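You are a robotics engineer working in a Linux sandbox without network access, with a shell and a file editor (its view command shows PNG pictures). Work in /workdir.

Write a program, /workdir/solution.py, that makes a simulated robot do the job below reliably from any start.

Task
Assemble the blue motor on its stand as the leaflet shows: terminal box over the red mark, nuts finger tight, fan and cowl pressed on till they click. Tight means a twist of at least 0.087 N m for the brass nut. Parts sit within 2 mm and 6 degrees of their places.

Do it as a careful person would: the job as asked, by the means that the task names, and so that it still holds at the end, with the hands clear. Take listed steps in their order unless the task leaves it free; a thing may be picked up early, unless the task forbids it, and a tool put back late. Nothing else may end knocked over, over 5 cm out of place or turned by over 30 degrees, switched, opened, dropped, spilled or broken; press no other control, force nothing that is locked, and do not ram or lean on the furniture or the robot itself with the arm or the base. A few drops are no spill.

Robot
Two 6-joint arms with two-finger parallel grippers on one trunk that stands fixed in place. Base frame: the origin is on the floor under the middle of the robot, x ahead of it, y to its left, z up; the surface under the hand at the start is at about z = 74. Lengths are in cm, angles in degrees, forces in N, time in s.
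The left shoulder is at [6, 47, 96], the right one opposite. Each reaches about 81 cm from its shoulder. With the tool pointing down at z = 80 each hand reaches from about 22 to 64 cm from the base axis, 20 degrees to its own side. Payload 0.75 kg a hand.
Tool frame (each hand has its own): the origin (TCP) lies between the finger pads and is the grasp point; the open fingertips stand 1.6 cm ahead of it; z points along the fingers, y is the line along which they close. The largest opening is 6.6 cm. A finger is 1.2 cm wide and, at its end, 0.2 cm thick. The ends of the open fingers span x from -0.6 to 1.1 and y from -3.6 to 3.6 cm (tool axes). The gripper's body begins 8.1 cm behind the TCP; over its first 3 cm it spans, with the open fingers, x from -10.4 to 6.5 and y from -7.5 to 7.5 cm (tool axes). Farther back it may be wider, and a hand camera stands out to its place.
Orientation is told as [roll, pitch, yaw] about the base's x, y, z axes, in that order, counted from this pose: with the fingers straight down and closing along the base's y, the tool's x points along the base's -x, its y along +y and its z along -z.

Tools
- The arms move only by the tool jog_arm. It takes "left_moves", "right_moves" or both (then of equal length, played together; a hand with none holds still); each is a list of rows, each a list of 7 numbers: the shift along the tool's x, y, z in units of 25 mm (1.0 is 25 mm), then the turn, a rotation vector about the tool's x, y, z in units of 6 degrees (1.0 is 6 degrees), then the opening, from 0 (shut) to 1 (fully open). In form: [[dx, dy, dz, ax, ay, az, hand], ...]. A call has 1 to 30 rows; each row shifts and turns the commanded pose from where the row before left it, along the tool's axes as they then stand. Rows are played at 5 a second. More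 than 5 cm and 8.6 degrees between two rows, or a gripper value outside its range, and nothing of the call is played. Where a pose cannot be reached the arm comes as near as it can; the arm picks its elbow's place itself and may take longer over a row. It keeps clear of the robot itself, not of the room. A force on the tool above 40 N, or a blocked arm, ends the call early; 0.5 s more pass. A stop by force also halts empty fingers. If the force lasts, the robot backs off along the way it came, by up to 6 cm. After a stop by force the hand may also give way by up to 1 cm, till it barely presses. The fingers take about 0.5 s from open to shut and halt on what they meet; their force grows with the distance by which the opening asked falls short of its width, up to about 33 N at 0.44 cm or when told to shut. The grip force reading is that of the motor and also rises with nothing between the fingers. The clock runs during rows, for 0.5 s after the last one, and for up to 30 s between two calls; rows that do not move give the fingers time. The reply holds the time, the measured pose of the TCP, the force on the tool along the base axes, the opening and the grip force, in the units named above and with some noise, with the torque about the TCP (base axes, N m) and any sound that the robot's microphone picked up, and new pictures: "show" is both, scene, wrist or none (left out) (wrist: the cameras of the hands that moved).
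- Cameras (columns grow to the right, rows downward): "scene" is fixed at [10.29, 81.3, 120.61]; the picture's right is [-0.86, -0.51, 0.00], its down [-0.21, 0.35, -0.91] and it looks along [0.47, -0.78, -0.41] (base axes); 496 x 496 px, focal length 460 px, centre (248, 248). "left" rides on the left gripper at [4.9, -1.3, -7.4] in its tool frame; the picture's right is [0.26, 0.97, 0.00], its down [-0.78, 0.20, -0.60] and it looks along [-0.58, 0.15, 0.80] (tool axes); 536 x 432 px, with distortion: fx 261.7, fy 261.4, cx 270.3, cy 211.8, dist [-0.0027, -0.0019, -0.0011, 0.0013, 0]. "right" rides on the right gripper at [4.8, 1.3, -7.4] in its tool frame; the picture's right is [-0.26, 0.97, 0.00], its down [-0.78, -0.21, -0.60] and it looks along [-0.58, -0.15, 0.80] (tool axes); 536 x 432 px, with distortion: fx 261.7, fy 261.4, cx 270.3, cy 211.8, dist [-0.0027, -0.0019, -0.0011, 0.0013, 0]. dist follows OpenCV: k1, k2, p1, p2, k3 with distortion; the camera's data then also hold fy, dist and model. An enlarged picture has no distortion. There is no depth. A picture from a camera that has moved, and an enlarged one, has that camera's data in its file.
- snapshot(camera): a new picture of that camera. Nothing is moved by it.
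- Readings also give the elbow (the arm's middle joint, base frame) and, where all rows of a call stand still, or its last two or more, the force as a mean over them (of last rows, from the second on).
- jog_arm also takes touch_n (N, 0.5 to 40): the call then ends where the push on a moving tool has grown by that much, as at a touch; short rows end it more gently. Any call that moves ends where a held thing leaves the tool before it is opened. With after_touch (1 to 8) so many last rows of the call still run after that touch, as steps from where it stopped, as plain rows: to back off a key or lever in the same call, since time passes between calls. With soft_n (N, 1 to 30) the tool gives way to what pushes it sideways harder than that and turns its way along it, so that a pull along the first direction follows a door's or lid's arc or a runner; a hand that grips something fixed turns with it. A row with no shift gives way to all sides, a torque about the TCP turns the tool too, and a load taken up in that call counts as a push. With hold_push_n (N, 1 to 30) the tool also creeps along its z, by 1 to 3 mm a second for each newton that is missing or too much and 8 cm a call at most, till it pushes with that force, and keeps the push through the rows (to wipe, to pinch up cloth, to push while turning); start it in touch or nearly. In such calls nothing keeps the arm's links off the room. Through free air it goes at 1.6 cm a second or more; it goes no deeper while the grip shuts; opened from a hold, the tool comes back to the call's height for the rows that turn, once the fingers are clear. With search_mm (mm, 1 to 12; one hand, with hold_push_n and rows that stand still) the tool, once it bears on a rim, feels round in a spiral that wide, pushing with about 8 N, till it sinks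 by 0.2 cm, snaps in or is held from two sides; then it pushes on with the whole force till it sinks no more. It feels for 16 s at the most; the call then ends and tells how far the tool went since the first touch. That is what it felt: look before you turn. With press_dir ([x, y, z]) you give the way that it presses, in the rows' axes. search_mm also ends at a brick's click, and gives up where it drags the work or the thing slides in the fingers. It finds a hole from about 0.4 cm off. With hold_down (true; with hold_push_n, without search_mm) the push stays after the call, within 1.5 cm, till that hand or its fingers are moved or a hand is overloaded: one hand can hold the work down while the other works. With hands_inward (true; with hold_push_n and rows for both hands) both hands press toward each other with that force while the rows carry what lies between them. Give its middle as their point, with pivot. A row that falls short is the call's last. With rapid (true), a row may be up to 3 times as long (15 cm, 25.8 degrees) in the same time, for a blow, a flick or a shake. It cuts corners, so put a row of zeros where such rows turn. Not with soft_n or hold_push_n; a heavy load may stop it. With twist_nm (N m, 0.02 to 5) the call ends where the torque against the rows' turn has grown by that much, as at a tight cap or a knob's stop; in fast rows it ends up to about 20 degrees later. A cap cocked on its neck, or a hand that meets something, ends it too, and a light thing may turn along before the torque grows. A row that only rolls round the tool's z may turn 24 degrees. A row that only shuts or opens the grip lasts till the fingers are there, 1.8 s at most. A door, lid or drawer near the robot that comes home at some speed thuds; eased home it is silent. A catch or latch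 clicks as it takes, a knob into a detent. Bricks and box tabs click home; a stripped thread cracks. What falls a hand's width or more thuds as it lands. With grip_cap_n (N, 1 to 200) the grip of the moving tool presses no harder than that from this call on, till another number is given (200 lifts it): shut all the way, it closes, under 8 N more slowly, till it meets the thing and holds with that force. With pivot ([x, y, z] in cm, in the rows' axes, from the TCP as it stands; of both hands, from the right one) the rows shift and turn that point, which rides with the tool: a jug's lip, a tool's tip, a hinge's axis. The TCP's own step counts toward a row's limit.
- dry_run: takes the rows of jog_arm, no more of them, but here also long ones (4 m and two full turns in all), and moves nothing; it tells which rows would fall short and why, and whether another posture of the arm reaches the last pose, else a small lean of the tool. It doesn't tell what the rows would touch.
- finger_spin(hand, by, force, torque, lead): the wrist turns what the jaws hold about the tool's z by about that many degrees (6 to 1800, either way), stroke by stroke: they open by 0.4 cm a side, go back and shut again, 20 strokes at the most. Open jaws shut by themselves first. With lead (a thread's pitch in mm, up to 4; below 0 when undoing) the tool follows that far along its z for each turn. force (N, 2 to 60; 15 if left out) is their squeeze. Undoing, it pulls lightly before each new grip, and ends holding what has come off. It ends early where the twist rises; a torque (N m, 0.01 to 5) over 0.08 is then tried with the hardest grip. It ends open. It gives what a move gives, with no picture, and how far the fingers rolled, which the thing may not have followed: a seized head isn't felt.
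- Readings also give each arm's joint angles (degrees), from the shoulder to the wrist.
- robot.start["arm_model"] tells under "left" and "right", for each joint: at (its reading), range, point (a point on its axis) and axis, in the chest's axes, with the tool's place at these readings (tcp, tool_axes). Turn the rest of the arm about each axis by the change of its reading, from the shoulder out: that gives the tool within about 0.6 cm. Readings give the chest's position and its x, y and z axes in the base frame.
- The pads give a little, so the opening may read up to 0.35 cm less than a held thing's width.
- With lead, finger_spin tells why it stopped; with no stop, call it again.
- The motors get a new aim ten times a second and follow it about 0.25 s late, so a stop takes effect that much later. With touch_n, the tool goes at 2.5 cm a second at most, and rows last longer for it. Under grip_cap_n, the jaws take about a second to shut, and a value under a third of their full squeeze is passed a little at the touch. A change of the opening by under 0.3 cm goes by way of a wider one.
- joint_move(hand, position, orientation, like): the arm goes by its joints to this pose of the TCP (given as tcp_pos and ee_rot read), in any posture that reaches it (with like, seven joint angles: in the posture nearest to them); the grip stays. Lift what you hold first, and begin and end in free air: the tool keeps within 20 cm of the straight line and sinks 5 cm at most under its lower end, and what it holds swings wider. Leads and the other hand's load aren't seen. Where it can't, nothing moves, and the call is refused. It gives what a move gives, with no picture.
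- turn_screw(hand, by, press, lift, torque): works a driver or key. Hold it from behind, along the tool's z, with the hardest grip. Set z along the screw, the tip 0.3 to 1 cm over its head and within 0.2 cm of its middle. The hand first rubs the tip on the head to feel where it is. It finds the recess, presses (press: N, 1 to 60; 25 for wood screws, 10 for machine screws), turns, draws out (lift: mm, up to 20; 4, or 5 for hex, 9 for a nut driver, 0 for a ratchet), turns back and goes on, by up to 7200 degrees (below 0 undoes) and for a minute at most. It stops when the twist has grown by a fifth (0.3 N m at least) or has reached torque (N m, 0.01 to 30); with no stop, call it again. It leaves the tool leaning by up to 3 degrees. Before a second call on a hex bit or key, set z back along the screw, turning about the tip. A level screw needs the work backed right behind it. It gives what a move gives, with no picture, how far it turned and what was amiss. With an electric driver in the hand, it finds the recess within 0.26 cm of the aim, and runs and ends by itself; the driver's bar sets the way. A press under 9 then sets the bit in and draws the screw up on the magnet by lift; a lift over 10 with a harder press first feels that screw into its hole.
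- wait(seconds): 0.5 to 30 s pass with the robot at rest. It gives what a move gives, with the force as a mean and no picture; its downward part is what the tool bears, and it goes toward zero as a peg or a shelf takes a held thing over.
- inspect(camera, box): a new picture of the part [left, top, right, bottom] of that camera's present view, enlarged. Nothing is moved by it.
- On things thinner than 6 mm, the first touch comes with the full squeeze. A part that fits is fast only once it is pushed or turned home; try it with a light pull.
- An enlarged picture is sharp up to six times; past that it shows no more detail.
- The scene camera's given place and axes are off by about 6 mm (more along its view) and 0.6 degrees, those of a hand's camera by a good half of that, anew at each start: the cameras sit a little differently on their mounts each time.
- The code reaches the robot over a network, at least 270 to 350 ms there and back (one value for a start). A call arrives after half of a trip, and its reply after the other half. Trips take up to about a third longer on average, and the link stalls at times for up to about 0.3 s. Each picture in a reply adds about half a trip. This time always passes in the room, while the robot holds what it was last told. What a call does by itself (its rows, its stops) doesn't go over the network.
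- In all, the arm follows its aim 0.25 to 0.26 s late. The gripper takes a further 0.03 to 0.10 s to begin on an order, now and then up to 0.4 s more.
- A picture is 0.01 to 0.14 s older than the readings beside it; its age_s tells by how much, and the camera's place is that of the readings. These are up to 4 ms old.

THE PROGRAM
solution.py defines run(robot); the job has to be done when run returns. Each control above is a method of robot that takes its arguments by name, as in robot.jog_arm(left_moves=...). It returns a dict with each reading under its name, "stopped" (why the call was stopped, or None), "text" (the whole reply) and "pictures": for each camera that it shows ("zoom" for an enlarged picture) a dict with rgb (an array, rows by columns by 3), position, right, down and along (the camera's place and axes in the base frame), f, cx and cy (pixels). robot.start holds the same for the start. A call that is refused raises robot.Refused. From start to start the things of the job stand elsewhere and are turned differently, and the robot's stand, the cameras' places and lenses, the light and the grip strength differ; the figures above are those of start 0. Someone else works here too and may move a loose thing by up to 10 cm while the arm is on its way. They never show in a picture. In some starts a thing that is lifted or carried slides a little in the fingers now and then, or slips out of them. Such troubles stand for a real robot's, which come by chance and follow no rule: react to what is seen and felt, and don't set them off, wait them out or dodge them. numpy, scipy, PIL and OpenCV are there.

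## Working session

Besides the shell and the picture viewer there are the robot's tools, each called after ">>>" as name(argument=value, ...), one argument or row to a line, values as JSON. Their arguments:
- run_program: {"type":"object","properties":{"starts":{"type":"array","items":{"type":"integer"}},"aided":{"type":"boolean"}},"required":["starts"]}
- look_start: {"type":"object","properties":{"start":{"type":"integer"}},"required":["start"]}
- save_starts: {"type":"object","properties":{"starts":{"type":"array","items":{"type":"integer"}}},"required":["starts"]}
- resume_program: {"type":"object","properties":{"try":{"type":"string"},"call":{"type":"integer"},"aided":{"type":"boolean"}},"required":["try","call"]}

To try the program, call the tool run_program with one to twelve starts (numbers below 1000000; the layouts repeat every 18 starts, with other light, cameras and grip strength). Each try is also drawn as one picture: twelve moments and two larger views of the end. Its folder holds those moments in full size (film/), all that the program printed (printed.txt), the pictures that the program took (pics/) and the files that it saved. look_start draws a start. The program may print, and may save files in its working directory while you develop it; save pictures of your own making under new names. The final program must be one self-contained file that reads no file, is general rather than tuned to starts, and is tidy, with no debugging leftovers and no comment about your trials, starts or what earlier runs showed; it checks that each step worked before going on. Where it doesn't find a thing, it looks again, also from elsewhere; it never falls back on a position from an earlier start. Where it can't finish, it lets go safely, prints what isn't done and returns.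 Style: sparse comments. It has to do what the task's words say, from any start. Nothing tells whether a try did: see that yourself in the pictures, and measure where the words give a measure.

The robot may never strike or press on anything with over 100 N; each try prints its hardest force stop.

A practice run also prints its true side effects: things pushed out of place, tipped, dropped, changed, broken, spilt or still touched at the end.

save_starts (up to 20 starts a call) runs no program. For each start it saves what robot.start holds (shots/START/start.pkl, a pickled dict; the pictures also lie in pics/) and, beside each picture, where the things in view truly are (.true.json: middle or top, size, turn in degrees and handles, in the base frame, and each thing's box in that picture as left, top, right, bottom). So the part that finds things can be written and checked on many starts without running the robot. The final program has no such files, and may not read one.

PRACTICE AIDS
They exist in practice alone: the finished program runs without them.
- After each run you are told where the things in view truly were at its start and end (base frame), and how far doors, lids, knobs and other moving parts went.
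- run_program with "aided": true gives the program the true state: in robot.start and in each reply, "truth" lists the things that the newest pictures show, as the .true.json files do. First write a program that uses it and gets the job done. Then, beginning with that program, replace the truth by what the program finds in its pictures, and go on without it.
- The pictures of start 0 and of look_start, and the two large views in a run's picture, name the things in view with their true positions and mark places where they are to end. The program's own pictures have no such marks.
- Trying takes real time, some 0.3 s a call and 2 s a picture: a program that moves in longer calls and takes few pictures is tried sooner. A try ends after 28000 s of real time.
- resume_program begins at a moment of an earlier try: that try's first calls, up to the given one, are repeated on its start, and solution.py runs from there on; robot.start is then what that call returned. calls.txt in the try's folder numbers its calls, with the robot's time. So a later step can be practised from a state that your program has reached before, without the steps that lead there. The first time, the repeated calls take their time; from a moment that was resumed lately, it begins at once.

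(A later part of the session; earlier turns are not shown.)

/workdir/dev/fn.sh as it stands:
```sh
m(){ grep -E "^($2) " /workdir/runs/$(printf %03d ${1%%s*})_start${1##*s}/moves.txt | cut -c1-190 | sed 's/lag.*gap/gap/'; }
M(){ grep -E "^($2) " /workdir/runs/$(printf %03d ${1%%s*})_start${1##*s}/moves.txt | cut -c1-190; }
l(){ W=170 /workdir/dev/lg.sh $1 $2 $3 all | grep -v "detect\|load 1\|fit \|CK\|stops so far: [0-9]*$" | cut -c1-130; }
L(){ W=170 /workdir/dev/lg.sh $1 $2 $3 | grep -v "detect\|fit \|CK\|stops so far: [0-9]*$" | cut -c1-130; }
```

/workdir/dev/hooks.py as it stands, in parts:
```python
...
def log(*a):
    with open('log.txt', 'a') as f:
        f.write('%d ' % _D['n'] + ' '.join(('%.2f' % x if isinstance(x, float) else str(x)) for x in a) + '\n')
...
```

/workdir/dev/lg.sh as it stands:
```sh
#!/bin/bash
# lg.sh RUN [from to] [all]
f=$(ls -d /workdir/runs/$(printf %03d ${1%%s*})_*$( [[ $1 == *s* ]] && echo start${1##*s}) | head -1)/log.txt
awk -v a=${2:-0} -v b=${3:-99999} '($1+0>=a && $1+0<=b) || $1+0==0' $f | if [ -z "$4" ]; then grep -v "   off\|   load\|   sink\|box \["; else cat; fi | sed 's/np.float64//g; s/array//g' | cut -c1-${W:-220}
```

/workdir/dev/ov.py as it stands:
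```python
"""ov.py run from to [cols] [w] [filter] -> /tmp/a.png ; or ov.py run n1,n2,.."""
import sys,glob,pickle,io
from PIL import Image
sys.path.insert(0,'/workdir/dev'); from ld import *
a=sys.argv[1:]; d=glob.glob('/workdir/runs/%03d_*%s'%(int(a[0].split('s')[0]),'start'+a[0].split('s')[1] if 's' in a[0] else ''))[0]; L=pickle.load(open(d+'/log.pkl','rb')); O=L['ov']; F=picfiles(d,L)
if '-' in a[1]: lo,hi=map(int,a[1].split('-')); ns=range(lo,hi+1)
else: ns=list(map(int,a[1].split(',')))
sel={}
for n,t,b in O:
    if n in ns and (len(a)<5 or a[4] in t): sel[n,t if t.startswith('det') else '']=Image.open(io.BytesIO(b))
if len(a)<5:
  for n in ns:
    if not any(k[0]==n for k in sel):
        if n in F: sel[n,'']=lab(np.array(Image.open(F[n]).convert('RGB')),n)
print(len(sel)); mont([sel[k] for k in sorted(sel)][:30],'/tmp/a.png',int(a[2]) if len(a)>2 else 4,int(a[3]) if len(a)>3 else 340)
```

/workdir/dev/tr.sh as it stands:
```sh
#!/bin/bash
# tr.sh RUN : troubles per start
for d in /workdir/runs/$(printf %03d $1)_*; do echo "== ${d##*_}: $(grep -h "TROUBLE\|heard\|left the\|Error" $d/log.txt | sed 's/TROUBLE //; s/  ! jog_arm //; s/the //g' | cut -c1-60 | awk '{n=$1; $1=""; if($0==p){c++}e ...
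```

>>> run_program(
  starts=[109,111,116,117,118,123,124,125,126,127,142,144],
)

```text
start 109: the program ran to its end; ended at 1727 s after 921 calls; force stops 0; side effects: none; picture: runs/054_start109/film.png
truly, at the start (base frame, cm): rotor middle [56.7, 37.6, 76.0], turned -174.0 degrees; spacer ring middle [32.7, 34.1, 75.9], turned -88.0 degrees; ball bearing middle [32.6, 28.1, 75.4], turned -88.0 degrees; ball bearing middle [32.8, 22.1, 75.4], turned -88.0 degrees; stator middle [56.3, -22.5, 77.3], turned -91.0 degrees; end shield middle [40.0, -12.8, 75.1], turned 5.0 degrees; run capacitor middle [32.2, 2.2, 76.6], turned 110.0 degrees; cooling fan middle [45.1, 35.8, 75.0], turned -70.0 degrees; fan cowl middle [35.9, -28.1, 76.1], turned -7.0 degrees; brass nut middle [28.5, 34.3, 75.5], turned 42.0 degrees; brass nut middle [28.7, 30.4, 75.5], turned -71.0 degrees; brass nut middle [28.9, 25.6, 75.5], turned -54.0 degrees; brass nut middle [29.1, 20.8, 75.5], turned -37.0 degrees; motor flange middle [44.6, 3.0, 81.8], turned -90.0 degrees; peg board middle [32.8, 28.1, 75.2], turned -88.0 degrees; rotor block middle [56.0, 21.8, 76.6], turned -91.0 degrees
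truly, at the end (base frame, cm): rotor middle [44.6, 3.0, 81.5], turned 144.0 degrees; spacer ring middle [44.6, 3.0, 78.3], turned -102.0 degrees; ball bearing middle [44.6, 3.0, 78.9], turned -91.0 degrees; ball bearing middle [44.7, 3.0, 84.9], turned -90.0 degrees; stator middle [43.8, 1.6, 81.4], turned -90.0 degrees; end shield middle [44.6, 3.0, 85.4], turned 0.0 degrees; run capacitor middle [32.2, 2.2, 76.6], turned 110.0 degrees; tie rod washer middle [48.3, -0.7, 85.4], turned -179.0 degrees; tie rod washer middle [48.3, 6.7, 85.4], turned 169.0 degrees; tie rod washer middle [40.9, 6.7, 85.4], turned -118.0 degrees; tie rod washer middle [40.9, -0.7, 85.4], turned -87.0 degrees; cooling fan middle [45.1, 35.8, 75.0], turned -70.0 degrees; fan cowl middle [35.9, -28.1, 76.1], turned -7.0 degrees; brass nut middle [48.3, 6.7, 86.0], turned 57.0 degrees; brass nut middle [53.2, -1.6, 74.5], turned 68.0 degrees; brass nut middle [40.9, 6.7, 86.0], turned -73.0 degrees
Stopped: the nut cannot be reached. Not done: nut, fan, cowl, capacitor

start 111: the program ran to its end; ended at 2021 s after 1094 calls; force stops 0; side effects: none; picture: runs/054_start111/film.png
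truly, at the start (base frame, cm): rotor middle [48.0, 6.9, 80.7], turned -170.0 degrees; spacer ring middle [36.7, 29.0, 75.9], turned -101.0 degrees; ball bearing middle [35.2, 23.2, 75.4], turned -101.0 degrees; ball bearing middle [34.0, 17.3, 75.4], turned -101.0 degrees; stator middle [51.8, -25.9, 77.3], turned -133.0 degrees; end shield middle [36.1, -20.0, 75.1], turned -99.0 degrees; run capacitor middle [31.4, -4.7, 76.6], turned 168.0 degrees; tie rod washer middle [40.7, 29.5, 76.0], turned -101.0 degrees; tie rod washer middle [39.7, 24.8, 76.0], turned -101.0 degrees; tie rod washer middle [38.8, 20.0, 76.0], turned -101.0 degrees; tie rod washer middle [37.9, 15.3, 76.0], turned -101.0 degrees; cooling fan middle [49.5, 26.7, 75.0], turned -112.0 degrees; fan cowl middle [36.1, -32.8, 76.1], turned -168.0 degrees; brass nut middle [32.8, 31.0, 75.5], turned -101.0 degrees; brass nut middle [31.9, 26.3, 75.5], turned -84.0 degrees; brass nut middle [33.7, 14.0, 75.5], turned -92.0 degrees
truly, at the end (base frame, cm): rotor middle [44.6, -2.0, 81.5], turned -170.0 degrees; spacer ring middle [44.6, -2.1, 78.3], turned -145.0 degrees; ball bearing middle [44.6, -2.0, 84.9], turned -154.0 degrees; ball bearing middle [44.6, -2.0, 78.9], turned -127.0 degrees; stator middle [43.7, -3.5, 81.4], turned -90.0 degrees; end shield middle [44.6, -2.0, 85.4], turned -90.0 degrees; run capacitor middle [44.6, -7.8, 82.2], turned -163.0 degrees; tie rod washer middle [48.3, -5.7, 85.4], turned -23.0 degrees; tie rod washer middle [40.9, 1.6, 85.4], turned -105.0 degrees; tie rod washer middle [48.3, 1.7, 85.4], turned -117.0 degrees; tie rod washer middle [40.9, -5.8, 85.4], turned -103.0 degrees; cooling fan middle [44.6, -2.0, 87.6], turned -126.0 degrees;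 fan cowl middle [44.6, -2.0, 87.4], turned -151.0 degrees; brass nut middle [40.9, 1.7, 86.0], turned -153.0 degrees; brass nut middle [48.3, -5.8, 86.0], turned -12.0 degrees; brass nut middle [40.9, -5.7, 86.0], turned -141.0 degrees
The motor is assembled.

start 116: the program ran to its end; ended at 1719 s after 931 calls; force stops 0; side effects: none; picture: runs/054_start116/film.png
truly, at the start (base frame, cm): rotor middle [57.0, 8.4, 80.7], turned -150.0 degrees; spacer ring middle [38.6, 38.9, 75.9], turned -102.0 degrees; ball bearing middle [37.0, 33.2, 75.4], turned -102.0 degrees; ball bearing middle [35.7, 27.3, 75.4], turned -102.0 degrees; stator middle [55.6, -14.9, 77.3], turned 82.0 degrees; end shield middle [41.8, -9.9, 75.1], turned 115.0 degrees; run capacitor middle [34.5, 18.9, 76.6], turned 34.0 degrees; tie rod washer middle [42.6, 39.3, 76.0], turned -102.0 degrees; tie rod washer middle [41.6, 34.6, 76.0], turned -102.0 degrees; tie rod washer middle [40.6, 29.9, 76.0], turned -102.0 degrees; tie rod washer middle [39.6, 25.2, 76.0], turned -102.0 degrees; cooling fan middle [52.4, 38.7, 75.0], turned -77.0 degrees; fan cowl middle [35.1, -24.8, 76.1], turned -125.0 degrees; brass nut middle [34.8, 41.0, 75.5], turned -102.0 degrees; brass nut middle [33.8, 36.3, 75.5], turned -85.0 degrees; brass nut middle [32.8, 31.6, 75.5], turned -68.0 degrees
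truly, at the end (base frame, cm): ball bearing middle [44.6, 8.0, 78.9], turned -119.0 degrees; stator middle [43.8, 6.6, 81.4], turned -90.0 degrees; end shield middle [44.6, 8.1, 85.4], turned -180.0 degrees; run capacitor middle [44.6, 2.2, 82.2], turned 19.0 degrees; tie rod washer middle [40.9, 4.3, 85.4], turned -114.0 degrees; tie rod washer middle [40.9, 11.8, 85.4], turned -114.0 degrees; fan cowl middle [44.6, 8.1, 87.4], turned -82.0 degrees; brass nut middle [40.9, 11.7, 86.0], turned -132.0 degrees; brass nut middle [40.9, 4.3, 86.0], turned -67.0 degrees; brass nut middle [48.3, 11.7, 86.0], turned -63.0 degrees; new brush unit middle [31.5, -48.8, 75.6], turned -82.0 degrees; peg board middle [37.2, 33.1, 75.2], turned -102.0 degrees; new brush unit middle [31.5, -53.2, 75.6], turned -90.0 degrees; spares tray middle [31.6, -51.0, 74.4], turned -86.0 degrees; rotor block middle [53.6, 23.0, 76.6], turned -90.0 degrees; motor flange middle [44.6, 8.0, 81.8], turned -90.0 degrees
The motor is assembled.

start 117: the program ran to its end; ended at 1919 s after 1107 calls; force stops 0; side effects: none; picture: runs/054_start117/film.png
truly, at the start (base frame, cm): rotor middle [53.3, -3.0, 80.7], turned 71.0 degrees; spacer ring middle [31.4, 33.9, 75.9], turned -85.0 degrees; ball bearing middle [31.5, 27.9, 75.4], turned -85.0 degrees; ball bearing middle [32.0, 21.9, 75.4], turned -85.0 degrees; stator middle [46.0, -21.3, 77.3], turned -143.0 degrees; end shield middle [29.2, -5.6, 75.1], turned 35.0 degrees; run capacitor middle [34.7, 4.1, 76.6], turned -177.0 degrees; tie rod washer middle [35.0, 35.4, 76.0], turned -85.0 degrees; tie rod washer middle [35.5, 30.6, 76.0], turned -85.0 degrees; tie rod washer middle [35.9, 25.9, 76.0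], turned -85.0 degrees; tie rod washer middle [36.3, 21.1, 76.0], turned -85.0 degrees; cooling fan middle [44.1, 29.0, 75.0], turned -79.0 degrees; fan cowl middle [29.1, -22.0, 76.1], turned -159.0 degrees; brass nut middle [27.1, 34.7, 75.5], turned -85.0 degrees; brass nut middle [27.1, 30.7, 75.5], turned -124.0 degrees; brass nut middle [27.9, 25.2, 75.5], turned -51.0 degrees
truly, at the end (base frame, cm): rotor middle [44.6, 3.0, 81.5], turned 70.0 degrees; spacer ring middle [44.6, 3.0, 78.3], turned -91.0 degrees; ball bearing middle [44.6, 3.0, 84.9], turned -93.0 degrees; ball bearing middle [44.6, 3.0, 78.9], turned -91.0 degrees; stator middle [43.8, 1.5, 81.4], turned -90.0 degrees; end shield middle [44.6, 3.0, 85.4], turned 90.0 degrees; run capacitor middle [44.6, -2.8, 82.2], turned -117.0 degrees; tie rod washer middle [48.2, -0.7, 85.4], turned -24.0 degrees; tie rod washer middle [40.8, 6.7, 85.4], turned -103.0 degrees; tie rod washer middle [40.9, -0.7, 85.4], turned -118.0 degrees; tie rod washer middle [48.2, 6.7, 85.4], turned -85.0 degrees; cooling fan middle [44.6, 3.0, 87.6], turned -94.0 degrees; fan cowl middle [44.6, 3.0, 87.4], turned -134.0 degrees; brass nut middle [48.3, -0.7, 86.0], turned -7.0 degrees; brass nut middle [40.9, 6.7, 86.0], turned -132.0 degrees; brass nut middle [48.3, 6.7, 86.0], turned -69.0 degrees
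The motor is assembled.

start 118: the program ran to its end; ended at 1935 s after 1007 calls; force stops 0; side effects: none; picture: runs/054_start118/film.png
truly, at the start (base frame, cm): rotor middle [55.7, -1.6, 80.7], turned 167.0 degrees; spacer ring middle [34.5, 23.4, 75.9], turned -83.0 degrees; ball bearing middle [34.8, 17.4, 75.4], turned -83.0 degrees; ball bearing middle [35.5, 11.4, 75.4], turned -83.0 degrees; stator middle [51.2, -32.4, 77.3], turned -44.0 degrees; end shield middle [33.1, -25.7, 75.1], turned 139.0 degrees; run capacitor middle [26.2, -0.3, 76.6], turned -66.0 degrees; tie rod washer middle [38.2, 25.0, 76.0], turned -83.0 degrees; tie rod washer middle [38.7, 20.3, 76.0], turned -83.0 degrees; tie rod washer middle [39.3, 15.5, 76.0], turned -83.0 degrees; tie rod washer middle [39.9, 10.7, 76.0], turned -83.0 degrees; cooling fan middle [50.4, 23.0, 75.0], turned -59.0 degrees; fan cowl middle [33.5, -43.4, 76.1], turned -47.0 degrees; brass nut middle [30.2, 24.1, 75.5], turned -83.0 degrees; brass nut middle [30.8, 19.3, 75.5], turned -66.0 degrees; brass nut middle [31.3, 14.6, 75.5], turned -49.0 degrees
truly, at the end (base frame, cm): rotor middle [44.6, -7.0, 81.5], turned -163.0 degrees; spacer ring middle [44.5, -7.0, 78.3], turned -145.0 degrees; ball bearing middle [44.6, -6.9, 84.9], turned 165.0 degrees; ball bearing middle [44.6, -7.0, 78.9], turned -90.0 degrees; stator middle [43.7, -8.4, 81.4], turned -90.0 degrees; end shield middle [44.6, -6.9, 85.4], turned 180.0 degrees; run capacitor middle [44.6, -12.8, 82.2], turned -46.0 degrees; tie rod washer middle [48.3, -10.7, 85.4], turned 156.0 degrees; tie rod washer middle [40.9, -10.7, 85.4], turned -113.0 degrees; tie rod washer middle [40.9, -3.4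, 85.4], turned -79.0 degrees; tie rod washer middle [48.2, -3.4, 85.4], turned -115.0 degrees; cooling fan middle [44.6, -7.0, 87.6], turned -113.0 degrees; fan cowl middle [44.6, -6.9, 87.4], turned -2.0 degrees; brass nut middle [48.3, -10.7, 86.0], turned -98.0 degrees; brass nut middle [40.9, -10.7, 86.0], turned -141.0 degrees; brass nut middle [48.3, -3.3, 86.0], turned -33.0 degrees
The motor is assembled.

start 123: the program ran to its end; ended at 2046 s after 1144 calls; force stops 0; side effects: none; picture: runs/054_start123/film.png
truly, at the start (base frame, cm): rotor middle [50.1, 19.3, 80.7], turned -18.0 degrees; spacer ring middle [35.2, 35.3, 75.9], turned -85.0 degrees; ball bearing middle [35.3, 29.3, 75.4], turned -85.0 degrees; stator middle [58.0, -21.5, 77.3], turned -79.0 degrees; end shield middle [41.9, -6.6, 75.1], turned 62.0 degrees; run capacitor middle [35.1, 15.4, 76.6], turned -52.0 degrees; tie rod washer middle [38.9, 36.8, 76.0], turned -85.0 degrees; tie rod washer middle [39.3, 32.0, 76.0], turned -85.0 degrees; tie rod washer middle [39.7, 27.3, 76.0], turned -85.0 degrees; tie rod washer middle [40.0, 22.5, 76.0], turned -85.0 degrees; cooling fan middle [58.8, 36.0, 75.0], turned -92.0 degrees; fan cowl middle [42.0, -25.8, 76.1], turned -97.0 degrees; brass nut middle [30.9, 36.2, 75.5], turned -85.0 degrees; brass nut middle [30.4, 32.2, 75.5], turned 47.0 degrees; brass nut middle [31.7, 26.6, 75.5], turned -51.0 degrees; brass nut middle [32.1, 21.8, 75.5], turned -34.0 degrees
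truly, at the end (base frame, cm): ball bearing middle [49.6, 8.0, 78.9], turned -103.0 degrees; ball bearing middle [49.6, 8.0, 84.9], turned -93.0 degrees; stator middle [48.8, 6.5, 81.4], turned -91.0 degrees; end shield middle [49.6, 8.0, 85.4], turned 89.0 degrees; run capacitor middle [49.6, 2.1, 82.2], turned -38.0 degrees; tie rod washer middle [53.3, 4.2, 85.4], turned -158.0 degrees; tie rod washer middle [45.9, 4.3, 85.4], turned -115.0 degrees; tie rod washer middle [53.3, 11.6, 85.4], turned -99.0 degrees; cooling fan middle [49.6, 8.0, 87.6], turned -120.0 degrees; fan cowl middle [49.6, 8.0, 87.4], turned -48.0 degrees; brass nut middle [53.3, 4.3, 86.0], turned 108.0 degrees; brass nut middle [45.9, 11.7, 86.0], turned -72.0 degrees; brass nut middle [45.9, 4.3, 86.0], turned -25.0 degrees; new brush unit middle [36.5, -48.8, 75.6], turned -82.0 degrees; new brush unit middle [36.5, -53.2, 75.6], turned -90.0 degrees; spares tray middle [36.6, -51.0, 74.4], turned -86.0 degrees
The motor is assembled.

start 124: the program ran to its end; ended at 2041 s after 1173 calls; force stops 0; side effects: none; picture: runs/054_start124/film.png
truly, at the start (base frame, cm): rotor middle [59.6, 27.1, 81.4], turned -93.0 degrees; spacer ring middle [38.3, 35.2, 75.9], turned -69.0 degrees; ball bearing middle [40.1, 29.5, 75.4], turned -69.0 degrees; ball bearing middle [42.3, 23.9, 75.4], turned -69.0 degrees; stator middle [55.7, -12.1, 77.3], turned -168.0 degrees; end shield middle [38.7, -5.4, 75.1], turned -122.0 degrees; run capacitor middle [35.4, 10.1, 76.6], turned 170.0 degrees; tie rod washer middle [41.4, 37.7, 76.0], turned -69.0 degrees; tie rod washer middle [43.2, 33.2, 76.0], turned -69.0 degrees; tie rod washer middle [44.9, 28.7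, 76.0], turned -69.0 degrees; tie rod washer middle [46.7, 24.3, 76.0], turned -69.0 degrees; cooling fan middle [57.8, 40.5, 75.0], turned -96.0 degrees; fan cowl middle [37.4, -18.7, 76.1], turned 88.0 degrees; brass nut middle [34.0, 34.8, 75.5], turned -69.0 degrees; brass nut middle [35.7, 30.3, 75.5], turned -52.0 degrees; brass nut middle [37.5, 25.8, 75.5], turned -35.0 degrees
truly, at the end (base frame, cm): ball bearing middle [49.6, 8.1, 84.9], turned -91.0 degrees; ball bearing middle [49.6, 8.0, 78.9], turned -92.0 degrees; stator middle [48.8, 6.6, 81.4], turned -91.0 degrees; end shield middle [49.6, 8.1, 85.4], turned -91.0 degrees; run capacitor middle [49.6, 2.3, 82.2], turned 169.0 degrees; tie rod washer middle [53.3, 4.3, 85.4], turned -163.0 degrees; tie rod washer middle [46.0, 11.7, 85.4], turned -89.0 degrees; tie rod washer middle [45.9, 4.4, 85.4], turned -86.0 degrees; fan cowl middle [49.6, 8.1, 87.4], turned 115.0 degrees; brass nut middle [53.3, 4.3, 86.0], turned -3.0 degrees; brass nut middle [53.3, 11.7, 86.0], turned -74.0 degrees; brass nut middle [45.9, 11.7, 86.0], turned -66.0 degrees; brass nut middle [45.9, 4.3, 86.0], turned 1.0 degrees; new brush unit middle [36.5, -48.8, 75.6], turned -82.0 degrees; new brush unit middle [36.5, -53.2, 75.6], turned -90.0 degrees; spares tray middle [36.6, -51.0, 74.4], turned -86.0 degrees
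The motor is assembled.

start 125: the program ran to its end; ended at 1879 s after 1018 calls; force stops 0; side effects: none; picture: runs/054_start125/film.png
truly, at the start (base frame, cm): rotor middle [54.4, 22.0, 80.7], turned -133.0 degrees; spacer ring middle [42.5, 42.8, 75.9], turned -105.0 degrees; ball bearing middle [40.6, 37.1, 75.4], turned -105.0 degrees; ball bearing middle [39.0, 31.3, 75.4], turned -105.0 degrees; stator middle [55.9, -5.0, 77.3], turned -124.0 degrees; end shield middle [34.7, 9.7, 75.1], turned -24.0 degrees; run capacitor middle [28.2, 28.2, 76.6], turned 114.0 degrees; tie rod washer middle [46.5, 43.0, 76.0], turned -105.0 degrees; tie rod washer middle [45.3, 38.3, 76.0], turned -105.0 degrees; tie rod washer middle [44.0, 33.7, 76.0], turned -105.0 degrees; tie rod washer middle [42.8, 29.1, 76.0], turned -105.0 degrees; cooling fan middle [63.4, 41.8, 75.0], turned -74.0 degrees; fan cowl middle [39.8, -16.2, 76.1], turned 148.0 degrees; brass nut middle [39.2, 46.2, 75.5], turned -131.0 degrees; brass nut middle [37.4, 43.3, 75.5], turned -84.0 degrees; brass nut middle [36.3, 35.8, 75.5], turned -71.0 degrees
truly, at the end (base frame, cm): stator middle [48.8, 11.5, 81.4], turned -90.0 degrees; end shield middle [49.5, 13.0, 85.4], turned -1.0 degrees; run capacitor middle [49.6, 7.2, 82.2], turned 119.0 degrees; tie rod washer middle [45.9, 16.7, 85.4], turned -134.0 degrees; tie rod washer middle [45.8, 9.3, 85.4], turned -144.0 degrees; tie rod washer middle [53.3, 16.6, 85.4], turned -137.0 degrees; tie rod washer middle [53.2, 9.2, 85.4], turned -100.0 degrees; fan cowl middle [49.5, 13.0, 87.4], turned 173.0 degrees; brass nut middle [45.9, 9.3, 86.0], turned 169.0 degrees; brass nut middle [53.3, 16.7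, 86.0], turned -115.0 degrees; brass nut middle [45.9, 16.7, 86.0], turned -59.0 degrees; brass nut middle [53.3, 9.3, 86.0], turned -73.0 degrees; new brush unit middle [36.5, -43.8, 75.6], turned -82.0 degrees; new brush unit middle [36.5, -48.2, 75.6], turned -90.0 degrees; spares tray middle [36.6, -46.0, 74.4], turned -86.0 degrees; peg board middle [40.7, 37.1, 75.2], turned -105.0 degrees
The motor is assembled.

start 126: the program ran to its end; ended at 1034 s after 535 calls; force stops 0; side effects: none; picture: runs/054_start126/film.png
truly, at the start (base frame, cm): rotor middle [72.8, 35.4, 76.0], turned 0.0 degrees; spacer ring middle [52.2, 39.9, 75.9], turned -94.0 degrees; ball bearing middle [51.4, 33.9, 75.4], turned -94.0 degrees; ball bearing middle [50.9, 28.0, 75.4], turned -94.0 degrees; stator middle [64.6, -4.9, 77.3], turned 96.0 degrees; end shield middle [61.3, -21.4, 75.1], turned -104.0 degrees; run capacitor middle [48.5, 17.4, 76.6], turned 70.0 degrees; tie rod washer middle [56.1, 40.8, 76.0], turned -94.0 degrees; tie rod washer middle [55.7, 36.0, 76.0], turned -94.0 degrees; tie rod washer middle [55.4, 31.2, 76.0], turned -94.0 degrees; cooling fan middle [74.3, 40.5, 75.0], turned -65.0 degrees; fan cowl middle [48.4, -18.2, 76.1], turned -112.0 degrees; brass nut middle [48.2, 39.7, 75.5], turned -107.0 degrees; brass nut middle [46.3, 25.4, 75.5], turned 108.0 degrees; brass nut middle [47.1, 33.3, 75.5], turned 111.0 degrees; brass nut middle [46.9, 30.0, 75.5], turned -94.0 degrees
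truly, at the end (base frame, cm): rotor middle [59.7, 8.0, 81.5], turned -9.0 degrees; ball bearing middle [59.7, 8.0, 78.9], turned -131.0 degrees; stator middle [58.9, 6.5, 81.4], turned -90.0 degrees; end shield middle [59.7, 7.9, 85.4], turned -90.0 degrees; run capacitor middle [48.5, 17.4, 76.6], turned 70.0 degrees; tie rod washer middle [39.3, 0.0, 74.1], turned 36.0 degrees; cooling fan middle [74.5, 40.5, 75.0], turned -65.0 degrees; fan cowl middle [48.4, -18.2, 76.1], turned -112.0 degrees; brass nut middle [48.1, 39.7, 75.5], turned -107.0 degrees; brass nut middle [46.2, 25.4, 75.5], turned 108.0 degrees; brass nut middle [46.8, 30.0, 75.5], turned -94.0 degrees; new brush unit middle [46.5, -48.8, 75.6], turned -82.0 degrees; new brush unit middle [46.5, -53.2, 75.6], turned -90.0 degrees; spares tray middle [46.6, -51.0, 74.4], turned -86.0 degrees; peg board middle [51.5, 34.0, 75.2], turned -94.0 degrees
Stopped: the washer cannot be reached. Not done: washer, nut, nut, nut, nut, fan, cowl, capacitor

start 127: the program ran to its end; ended at 1958 s after 1036 calls; force stops 0; side effects: none; picture: runs/054_start127/film.png
truly, at the start (base frame, cm): rotor middle [56.7, 37.6, 76.0], turned -174.0 degrees; spacer ring middle [32.7, 34.1, 75.9], turned -88.0 degrees; ball bearing middle [32.6, 28.1, 75.4], turned -88.0 degrees; ball bearing middle [32.8, 22.1, 75.4], turned -88.0 degrees; stator middle [56.3, -22.5, 77.3], turned -91.0 degrees; end shield middle [40.0, -12.8, 75.1], turned 5.0 degrees; run capacitor middle [32.2, 2.2, 76.6], turned 110.0 degrees; tie rod washer middle [36.5, 35.5, 76.0], turned -88.0 degrees; tie rod washer middle [36.7, 30.7, 76.0], turned -88.0 degrees; tie rod washer middle [36.9, 25.9,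 76.0], turned -88.0 degrees; tie rod washer middle [37.1, 21.1, 76.0], turned -88.0 degrees; cooling fan middle [45.1, 35.8, 75.0], turned -70.0 degrees; fan cowl middle [35.9, -28.1, 76.1], turned -7.0 degrees; brass nut middle [28.5, 34.3, 75.5], turned 42.0 degrees; brass nut middle [28.7, 30.4, 75.5], turned -71.0 degrees; brass nut middle [28.9, 25.6, 75.5], turned -54.0 degrees
truly, at the end (base frame, cm): rotor middle [44.5, 2.9, 81.5], turned 56.0 degrees; spacer ring middle [44.5, 2.9, 78.3], turned -103.0 degrees; ball bearing middle [44.5, 2.9, 78.9], turned -102.0 degrees; ball bearing middle [44.5, 3.0, 84.9], turned -91.0 degrees; stator middle [43.7, 1.4, 81.4], turned -90.0 degrees; end shield middle [44.5, 3.0, 85.4], turned -1.0 degrees; run capacitor middle [44.5, -2.9, 82.2], turned 170.0 degrees; tie rod washer middle [48.2, -0.7, 85.4], turned -178.0 degrees; tie rod washer middle [48.2, 6.7, 85.4], turned -116.0 degrees; tie rod washer middle [40.9, 6.7, 85.4], turned -116.0 degrees; tie rod washer middle [40.8, -0.7, 85.4], turned -91.0 degrees; cooling fan middle [44.5, 2.9, 87.6], turned -102.0 degrees; fan cowl middle [44.5, 3.0, 87.4], turned 33.0 degrees; brass nut middle [48.3, 6.7, 86.0], turned 51.0 degrees; brass nut middle [40.9, 6.7, 86.0], turned -76.0 degrees; brass nut middle [48.3, -0.7, 86.0], turned -131.0 degrees
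The motor is assembled.

start 142: the program ran to its end; ended at 2157 s after 1177 calls; force stops 0; side effects: none; picture: runs/054_start142/film.png
truly, at the start (base frame, cm): rotor middle [59.6, 27.1, 81.4], turned -93.0 degrees; spacer ring middle [38.3, 35.2, 75.9], turned -69.0 degrees; ball bearing middle [40.1, 29.5, 75.4], turned -69.0 degrees; ball bearing middle [42.3, 23.9, 75.4], turned -69.0 degrees; stator middle [55.7, -12.1, 77.3], turned -168.0 degrees; end shield middle [38.7, -5.4, 75.1], turned -122.0 degrees; run capacitor middle [35.4, 10.1, 76.6], turned 170.0 degrees; tie rod washer middle [41.4, 37.7, 76.0], turned -69.0 degrees; tie rod washer middle [43.2, 33.2, 76.0], turned -69.0 degrees; tie rod washer middle [44.9, 28.8, 76.0], turned -69.0 degrees; tie rod washer middle [46.7, 24.3, 76.0], turned -69.0 degrees; cooling fan middle [57.8, 40.5, 75.0], turned -96.0 degrees; fan cowl middle [37.4, -18.7, 76.1], turned 88.0 degrees; brass nut middle [34.0, 34.8, 75.5], turned -69.0 degrees; brass nut middle [35.7, 30.3, 75.5], turned -52.0 degrees; brass nut middle [37.5, 25.8, 75.5], turned -35.0 degrees
truly, at the end (base frame, cm): ball bearing middle [49.6, 8.0, 84.9], turned -92.0 degrees; ball bearing middle [49.6, 8.0, 78.9], turned -79.0 degrees; stator middle [48.7, 6.5, 81.4], turned -91.0 degrees; end shield middle [49.6, 8.1, 85.4], turned -91.0 degrees; run capacitor middle [49.5, 2.1, 82.2], turned 164.0 degrees; tie rod washer middle [45.8, 4.4, 85.4], turned 125.0 degrees; tie rod washer middle [53.4, 11.6, 85.4], turned -82.0 degrees; tie rod washer middle [53.3, 4.3, 85.4], turned -69.0 degrees; fan cowl middle [49.6, 8.1, 87.4], turned 123.0 degrees; brass nut middle [53.3, 4.3, 86.0], turned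 -10.0 degrees; brass nut middle [45.9, 4.3, 86.0], turned -66.0 degrees; brass nut middle [53.3, 11.7, 86.0], turned -51.0 degrees; brass nut middle [45.9, 11.7, 86.0], turned -71.0 degrees; new brush unit middle [36.5, -48.8, 75.6], turned -82.0 degrees; new brush unit middle [36.5, -53.2, 75.6], turned -90.0 degrees; spares tray middle [36.6, -51.0, 74.4], turned -86.0 degrees
The motor is assembled.

start 144: the program ran to its end; ended at 1159 s after 621 calls; force stops 0; side effects: none; picture: runs/054_start144/film.png
truly, at the start (base frame, cm): rotor middle [72.8, 35.4, 76.0], turned 0.0 degrees; spacer ring middle [52.2, 39.9, 75.9], turned -94.0 degrees; ball bearing middle [51.4, 33.9, 75.4], turned -94.0 degrees; ball bearing middle [50.9, 28.0, 75.4], turned -94.0 degrees; stator middle [64.6, -4.9, 77.3], turned 96.0 degrees; end shield middle [61.3, -21.4, 75.1], turned -104.0 degrees; run capacitor middle [48.5, 17.4, 76.6], turned 70.0 degrees; tie rod washer middle [56.1, 40.8, 76.0], turned -94.0 degrees; tie rod washer middle [55.7, 36.0, 76.0], turned -94.0 degrees; tie rod washer middle [55.4, 31.2, 76.0], turned -94.0 degrees; tie rod washer middle [55.0, 26.4, 76.0], turned -94.0 degrees; cooling fan middle [74.3, 40.5, 75.0], turned -65.0 degrees; fan cowl middle [48.4, -18.2, 76.1], turned -112.0 degrees; brass nut middle [48.2, 39.7, 75.5], turned -107.0 degrees; brass nut middle [46.3, 25.4, 75.5], turned 108.0 degrees; brass nut middle [47.1, 33.3, 75.5], turned 111.0 degrees
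truly, at the end (base frame, cm): rotor middle [59.6, 7.9, 81.5], turned -12.0 degrees; spacer ring middle [59.6, 8.0, 78.3], turned -152.0 degrees; ball bearing middle [59.6, 7.9, 78.9], turned -147.0 degrees; stator middle [58.7, 6.4, 81.4], turned -90.0 degrees; end shield middle [59.6, 7.9, 85.4], turned -90.0 degrees; run capacitor middle [48.5, 17.4, 76.6], turned 70.0 degrees; tie rod washer middle [39.4, 0.1, 74.1], turned 38.0 degrees; cooling fan middle [74.5, 40.5, 75.0], turned -65.0 degrees; fan cowl middle [48.4, -18.2, 76.1], turned -112.0 degrees; brass nut middle [48.0, 39.7, 75.5], turned -106.0 degrees; brass nut middle [46.4, 25.4, 75.5], turned 110.0 degrees; brass nut middle [47.0, 33.3, 75.5], turned 112.0 degrees; brass nut middle [46.8, 29.9, 75.5], turned -93.0 degrees; new brush unit middle [46.5, -48.8, 75.6], turned -82.0 degrees; new brush unit middle [46.5, -53.2, 75.6], turned -90.0 degrees; spares tray middle [46.6, -51.0, 74.4], turned -86.0 degrees
Stopped: the washer cannot be reached. Not done: washer, nut, nut, nut, nut, fan, cowl, capacitor
```

```bash
cd /workdir; cp solution.py /workdir/sol_054_dev.py; dev/tr.sh 54; . dev/fn.sh; L 54s144 470 621 | grep -v "load\|CK" | tail -22
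```

```text
== start109:  | 687 heard: thud | 695 a nut is not seen on its rod | 917 nut cannot be reached(x4)
== start111:  | 1023 heard: snap(x2)
== start116:  | 816 heard: snap(x2)
== start117:  | 1017 heard: snap(x2)
== start118:  | 175 stator has been moved | 291 washer sits badly in fingers | 442 washer is no longer where it was(x2) | 932 heard: snap(x2)
== start123:  | 1052 heard: snap(x2)
== start124:  | 918 nut is no longer where it was | 1076 heard: snap(x2)
== start125:  | 222 stator is no longer where it was | 877 heard: snap(x2)
== start126:  | 520 washer sits badly in fingers | 530 washer cannot be reached(x3)
== start127:  | 944 heard: snap(x2)
== start142:  | 157 fingers missed rotor(x2) | 1087 heard: snap(x2)
== start144:  | 604 washer sits badly in fingers | 616 washer cannot be reached(x3)
565 bring 5.49 270
577    thread [-0.01  0.03  1.  ] 0.23 0.86 1.20
579    thread [-0.01  0.03  0.98] 0.23 0.85 -0.20
581    thread [ 0.09 -0.05  1.04] 0.46 0.83 1.60
583    thread [ 0.06 -0.06  0.93] 0.55 0.84 0.92
585    thread [ 0.05 -0.05  0.89] 0.50 0.85 -0.05
587    thread [-0.05  0.01  0.66] 0.29 0.83 -0.70
589    thread [-0.03 -0.01  0.65] 0.35 0.85 0.50
591    thread [ 0.01 -0.03  0.6 ] 4.85 0.86 2.30
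593    thread [ 0.01 -0.02  0.61] 5.82 0.87 0.90
595    thread [ 0.03 -0.02  0.61] 6.05 0.89 1.50
597    thread [ 0.06 -0.04  0.6 ] 6.12 0.84 2.40
599    thread [ 0.08 -0.05  0.6 ] 6.35 0.84 1.70
601    thread [-0.2   0.12 -0.24] 6.84 0.62 2.80
602 bring 5.83 270
604 bring inf None
604 TROUBLE the washer sits badly in the fingers
605 bring 7.26 135
616 TROUBLE the washer cannot be reached
616 TROUBLE the washer cannot be reached
616 TROUBLE the washer cannot be reached
621 END real 1206 cpu 167 clock 1159.00
```

```bash
cd /workdir; . dev/fn.sh; L 54s144 540 565 | grep -v "load\|CK" | tail -4; M 54s144 "5(8[68]|9[0-9])|60[0-3]" | cut -c1-140; L 54s126 440 535 | grep -v "load\|CK" | tail -25; python dev/ov.py 54s144 589,599,601,604 4 330
```

```text
553 plan washer 10.61 left 40.00 [-3.68  3.68  7.18]
563 gap 1.24 for 1.36
565 taken [-0.02  0.02 -0.11  1.27 -0.26 -1.47] [ 6.1 -0.5 -4.9]
565 bring 5.49 270
586 l rows 3 tcp [62.92  4.71 87.39] lag [-0.04 -1.87 -0.1   0.44  0.08 -0.42] q [38. 58. 40. -9. 43. 11.] gap 1.24 F [ 7. -5. -1.] M [-0.13
588 l rows 3 tcp [62.92  4.7  87.38] lag [-0.09 -1.65  0.05  0.38 -0.26 -0.3 ] q [38. 58. 40. -9. 43. 11.] gap 1.24 F [ 9. -8.  0.] M [0.12 
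590 l rows 3 tcp [62.91  4.66 87.26] lag [-0.13 -1.28 -0.57  0.34  0.38 -0.27] q [38. 57. 41. -9. 42. 11.] gap 1.24 F [ 12. -10.   2.] M [0.
592 l rows 3 tcp [62.9   4.68 87.27] lag [-0.14 -1.11 -0.49  0.22  0.12 -0.23] q [38. 57. 41. -9. 42. 11.] gap 1.24 F [-2.  1.  1.] M [-0.02
594 l rows 3 tcp [62.9   4.68 87.27] lag [-0.15 -1.06 -0.18  0.16 -0.29 -0.16] q [38. 57. 41. -9. 42. 11.] gap 1.24 F [ 2. -2.  2.] M [0.11 
596 l rows 3 tcp [62.93  4.66 87.27] lag [-0.15 -1.02 -0.04  0.16 -0.32 -0.14] q [38. 57. 41. -9. 42. 11.] gap 1.24 F [ 6. -6.  2.] M [0.08 
598 l rows 3 tcp [62.93  4.66 87.27] lag [-0.15 -1.11  0.25  0.13 -0.5  -0.1 ] q [38. 57. 41. -9. 42. 11.] gap 1.24 F [-2.  1.  2.] M [0.09 
600 l rows 3 tcp [62.94  4.7  87.01] lag [-0.07 -1.25 -0.   -0.02  0.05  0.09] q [38. 57. 42. -9. 41. 11.] gap 1.20 F [11. -9.  3.] M [ 0.07
602 l rows 8 tcp [62.95  4.7  90.12] lag [ 0.05 -2.71 -0.58  0.18 -0.26 -0.03] q [38. 56. 38. -8. 46.  9.] gap 1.20 F [ 1. -1. -4.] M [-0.06
603 l rows 5 tcp [62.95  4.68 90.01] lag [-0.17 -2.69  0.44 -0.27 -0.88  0.2 ] q [ 38.  51.  51. -10.  32.  12.] gap 1.20 F [ 13. -12.  -2.]
462 bring 2.00 180
474    thread [ 0.03 -0.02  1.15] 2.09 0.74 0.80
476    thread [-0.05  0.05  0.82] 1.34 0.80 0.70
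478    thread [-0.04  0.04  0.82] 1.05 0.85 -1.11
480    thread [ 0.04 -0.04  0.85] 1.35 0.83 1.20
482    thread [ 0.05 -0.05  0.82] 1.08 0.85 0.60
484    thread [ 0.04 -0.05  0.81] 0.99 0.86 -0.29
486    thread [ 0.03 -0.05  0.8 ] 1.03 0.84 1.40
488    thread [-0.   -0.02  0.57] 0.99 0.87 1.30
490    thread [ 0.03 -0.02  0.47] 1.57 0.84 0.50
493 SITS washer 0 0.86 0.98 0.90
494 plan washer 10.66 left 40.00 [-3.68  3.68  7.18]
504 gap 1.29 for 1.36
506 taken [-0.03  0.02 -0.14  0.76 -0.52 -0.22] [10.7 -5.3 -4.7]
506 bring 5.50 45
515    thread [0.04 0.02 0.78] 1.01 0.89 0.80
517    thread [0.03 0.04 0.72] 0.98 0.85 0.60
519    thread [-0.28  0.32 -0.38] 26.50 0.66 2.60
520 bring inf None
520 TROUBLE the washer sits badly in the fingers
520 bring 8.16 135
530 TROUBLE the washer cannot be reached
530 TROUBLE the washer cannot be reached
530 TROUBLE the washer cannot be reached
535 END real 1073 cpu 155 clock 1034.00
4
```

View /tmp/a.png

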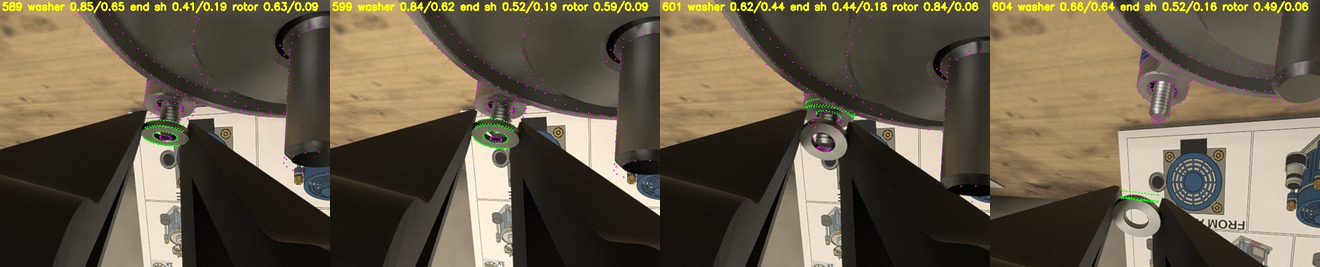

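```bash
cd /workdir; . dev/fn.sh; l 54s109 655 697 | grep -v "load\|off " | cut -c1-110 | tail -32;  M 54s109 "67[6-9]|68[0-8]" | cut -c1-170
```

```text
664    sink [ 0.   -0.03 -0.47] [ 11.6 -12.1  -0.3]
665    sink [-0.09  0.04 -0.39] [ 3.  -2.5 -1.2]
666    sink [-0.07  0.01 -0.34] [ 11.8 -11.    3.6]
667    sink [-0.08  0.02 -0.34] [ 9.9 -9.3  4.9]
668    sink [-0.1   0.02 -0.34] [10.  -7.7  7. ]
669    sink [-0.11  0.04 -0.34] [ 9.5 -8.9  5.6]
670    sink [-0.11  0.05 -0.34] [ 9.2 -7.9  7.7]
672    pull 0.03 [-8.3  5.9  2.3]
673    pull -0.00 [-10.1   8.2  -0.4]
674    pull 0.03 [-10.    7.7  -0.2]
675    pull 0.03 [-9.4  7.3 -0.6]
676    pull 0.02 [-7.2  6.9 -0.6]
677    pull 0.14 [-5.9  5.1 -0.5]
678    pull 0.16 [-3.6  2.5  1.7]
679    pull 0.13 [-2.1  1.2  0.7]
680    pull 0.14 [-1.4  2.4  0.3]
681    pull 0.13 [-1.6  1.7  1.7]
682    pull -0.66 [ 9.  -8.3  1.4]
683    pull -0.34 [-1.   1.8 -2.4]
684    pull 0.30 [-5.6  4.7  0.4]
685    pull 0.41 [-5.5  4.2  1.1]
687   ! jog_arm heard: thud
688 stroke left 6 120
692 NUT 0.24 0.04 [ 0.03  0.01 -0.36] 5.16
695 NUT 0.21 0.04 [ 0.01 -0.01 -0.16] -0.90
695 TROUBLE a nut is not seen on its rod
696 plan nut 2.57 left 4.00 [-3.68 -3.68  7.38]
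676 l rows 3 tcp [48.54  5.32 87.98] lag [-0.32 -1.75  1.23  0.3  -0.82 -0.29] q [ 42.  63.  20.   6.  97. -81.] gap 1.12 F [-7.  7. -1.] M [-0.12 -0.19  0.  ] 
677 l rows 3 tcp [48.61  5.26 88.1 ] lag [-0.3  -2.44  2.81  0.29 -1.7  -0.28] q [ 42.  65.  17.   6.  99. -81.] gap 1.12 F [-6.  5. -0.] M [-0.13 -0.17  0.  ] 
678 l rows 3 tcp [48.7   5.2  88.12] lag [-0.29 -2.7   3.26  0.29 -1.75 -0.37] q [ 42.  66.  14.   6. 100. -81.] gap 1.12 F [-4.  2.  2.] M [-0.07 -0.19  0.03] 
679 l rows 3 tcp [48.68  5.22 88.09] lag [-0.28 -1.28  0.28  0.31 -0.33 -0.29] q [ 42.  66.  13.   6. 100. -81.] gap 1.12 F [-2.  1.  1.] M [-0.11 -0.22  0.02] 
680 l rows 3 tcp [48.71  5.19 88.1 ] lag [-0.28 -1.15  0.04  0.32 -0.1  -0.27] q [ 42.  66.  13.   6. 100. -81.] gap 1.12 F [-1.  2.  0.] M [-0.11 -0.18  0.03] 
681 l rows 3 tcp [48.71  5.19 88.09] lag [-0.27 -1.19  0.1   0.33 -0.14 -0.18] q [ 42.  66.  13.   6. 100. -81.] gap 1.12 F [-2.  2.  2.] M [-0.11 -0.16  0.  ] 
682 l rows 3 tcp [48.65  5.17 87.3 ] lag [-0.26  1.04 -5.89  0.16  3.5   0.12] q [ 42.  64.  19.   6.  97. -81.] gap 1.12 F [ 9. -8.  1.] M [0.16 0.03 0.01] 
683 l rows 3 tcp [48.59  5.25 87.62] lag [-0.23  1.47 -6.38  0.15  3.5   0.25] q [ 42.  64.  20.   6.  97. -82.] gap 1.12 F [-1.  2. -2.] M [-0.25 -0.22 -0.02] 
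684 l rows 3 tcp [48.62  5.22 88.26] lag [-0.23  0.4  -3.27  0.15  1.69  0.12] q [ 42.  65.  17.   6.  99. -81.] gap 1.12 F [-6.  5.  0.] M [-0.14 -0.15  0.01] 
685 l rows 3 tcp [48.63  5.23 88.37] lag [-0.22  0.13 -2.73  0.16  1.43  0.11] q [ 42.  65.  16.   6.  99. -81.] gap 1.12 F [-6.  4.  1.] M [-0.12 -0.12  0.01] 
686 l rows 1 tcp [48.65  5.19 88.11] lag [-0.24  0.46 -3.17  0.16  1.53  0.1 ] q [ 42.  65.  16.   6.  99. -81.] gap 1.12 F [-0. -1.  1.] M [ 0.11  0.16 -0.06] 
687 l rows 1 tcp [48.63  5.22 87.79] lag [-0.22  0.6  -4.06  0.13  2.08  0.1 ] q [ 42.  65.  17.   6.  98. -81.] gap 1.84 F [ 3. -3.  4.] M [ 0.19  0.22 -0.06] 
688 l rows 7 tcp [48.45  5.28 89.81] lag [-0.14 -1.06 -3.55  0.08  1.84 -0.14] q [ 42.  56.  30.   6.  91. -82.] gap 1.82 F [ 13. -12.   1.] M [ 0.09  0.2  -0.03] 
```

```bash
cd /workdir; . dev/fn.sh; L 54s109 630 664 | grep -v "load\|off " | cut -c1-110 | tail -5;  M 54s109 "65[0-9]|66[34]|67[0-2]" | cut -c1-140; python - <<'E'
import glob,re
for d in sorted(glob.glob('/workdir/runs/05[34]_*')):
    T=open(d+'/log.txt').read(); seqs=[];last=-9
    for n,z,F in re.findall(r'^(\d+)    pull (\S+) \[(.*?)\]',T,re.M):
        if int(n)!=last+1: seqs.append([])
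        seqs[-1].append((z,F.split()[2])); last=int(n)
    if seqs: print(d[-8:],' | '.join('%d %s %s'%(len(s),*s[-1]) for s in seqs))
E
```

```text
639 NUT 0.89 0.98 [ 0.02 -0.03  0.04] 37.62
640 plan nut 2.09 left 4.00 [-3.68 -3.68  7.38]
649 gap 1.12 for 1.20
651 taken [ 0.   -0.01 -0.08  0.   -0.75  0.48] [-0.1 -0.5 -5.7]
651 bring 1.01 225
650 l rows 7 tcp [29.37 29.54 79.45] lag [-0.26 -1.46 -0.54 -0.04  0.27  0.21] q [ 36.  11. 136.   1.  31.  -4.] gap 1.12 F [-0. -0. -6.] M 
652 l rows 29 tcp [48.47  5.89 90.66] lag [-0.13 -3.07  2.19  0.13 -1.58 -0.  ] q [43. 55. 31.  1. 92. -1.] gap 1.12 F [ 8. -7.  2.] M [ 0.1
654 l rows 6 tcp [48.22  6.14 89.01] lag [-0.25 -3.09  0.96  0.14 -0.74 -0.21] q [43. 54. 36.  1. 88. -0.] gap 1.12 F [ 12. -11.   0.] M [ 0
656 l rows 4 tcp [48.29  6.12 88.73] lag [-0.33 -2.74  0.89  0.15 -0.72 -0.28] q [43. 54. 37.  1. 87. -1.] gap 1.12 F [ 10. -10.   0.] M [0.
657 l rows 3 tcp [48.41  6.13 88.47] lag [-0.31 -2.55  0.98  0.15 -0.78 -0.27] q [43. 54. 37.  1. 87. -1.] gap 1.12 F [10. -8.  0.] M [0.2  
659 l rows 3 tcp [48.35  6.18 87.88] lag [-0.26 -2.75  0.8   0.13 -0.51 -0.22] q [43. 54. 39.  1. 85. -1.] gap 1.12 F [ 8. -8. -1.] M [ 0.09
663 l rows 3 tcp [48.46  6.11 88.24] lag [-0.27 -2.56  0.17 -0.1  -0.19 -0.2 ] q [43. 53. 39.  1. 85. -1.] gap 1.12 F [ 9. -9. -1.] M [0.09 
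664 l rows 3 tcp [48.4   6.16 88.09] lag [-0.22 -2.58  0.06 -0.11 -0.18 -0.14] q [43. 53. 39.  1. 85. -1.] gap 1.12 F [ 12. -12.  -0.] M [ 0
670 l rows 3 tcp [48.48  6.11 87.97] lag [ 0.11 -1.92  1.35 -0.06 -0.89  0.17] q [43. 52. 42.  1. 82. -1.] gap 1.12 F [ 9. -8.  8.] M [0.14 
671 l rows 11 tcp [48.1   5.52 87.96] lag [-0.49 -1.27  1.65  0.3  -0.97 -0.8 ] q [ 42.  58.  31.   6.  91. -82.] gap 1.12 F [-9.  9.  4.] M
672 l rows 3 tcp [48.18  5.49 87.99] lag [-0.44 -1.23  0.8   0.24 -0.54 -0.55] q [ 42.  59.  28.   6.  93. -82.] gap 1.12 F [-8.  6.  2.] M 
start101 1 0.02 -9.4 | 1 0.03 -10.9 | 1 0.02 -12.1 | 9 0.18 -9.9
start102 7 0.01 -8.6 | 7 0.02 -9.3 | 5 0.03 -9.3 | 8 0.12 -8.9
start103 7 0.02 -9.5 | 7 0.07 -10.4 | 2 0.03 -14.6 | 9 0.10 -9.5
_start92 4 0.66 -1. | 2 0.03 -10.4 | 2 0.06 -9.5 | 2 0.02 -11.2 | 8 0.08 -10.8
_start96 2 0.06 -11.8 | 1 0.03 -9.9 | 1 0.01 -10.9 | 8 0.09 -8.6
_start98 1 0.02 -10.2 | 1 0.04 -8.9 | 2 0.02 -13.8 | 7 0.08 -9.
start109 8 0.02 -10.3 | 14 0.41 1.1 | 8 -0.01 -8.9 | 2 0.04 -11.2
start111 9 0.11 -9.3 | 8 0.08 -9.1 | 1 0.01 -10. | 14 0.16 -8.7
start116 1 0.07 -10. | 2 0.04 -10.4 | 1 0.01 -8.7 | 7 0.03 -9.
start117 7 0.02 -9. | 7 0.10 -9.3 | 2 0.02 -11.7 | 8 0.12 -9.4
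start118 10 0.13 -8.8 | 8 0.09 -8.7 | 7 0.04 -10. | 1 0.02 -8.6
start123 7 0.04 -9. | 7 0.02 -9.2 | 4 0.03 -9. | 9 0.07 -9.7
start124 8 0.03 -11.4 | 7 0.10 -9.2 | 1 0.01 -10.3 | 10 0.18 -8.8
start125 2 0.03 -11.1 | 2 -0.00 -10.6 | 2 0.07 -13.8 | 6 0.03 -8.7
start127 10 0.03 -10.3 | 7 0.02 -9.1 | 1 0.02 -10.6 | 9 0.16 -9.5
start142 8 0.06 -10. | 11 0.30 -12. | 2 0.14 -12. | 8 0.02 -9.2
```

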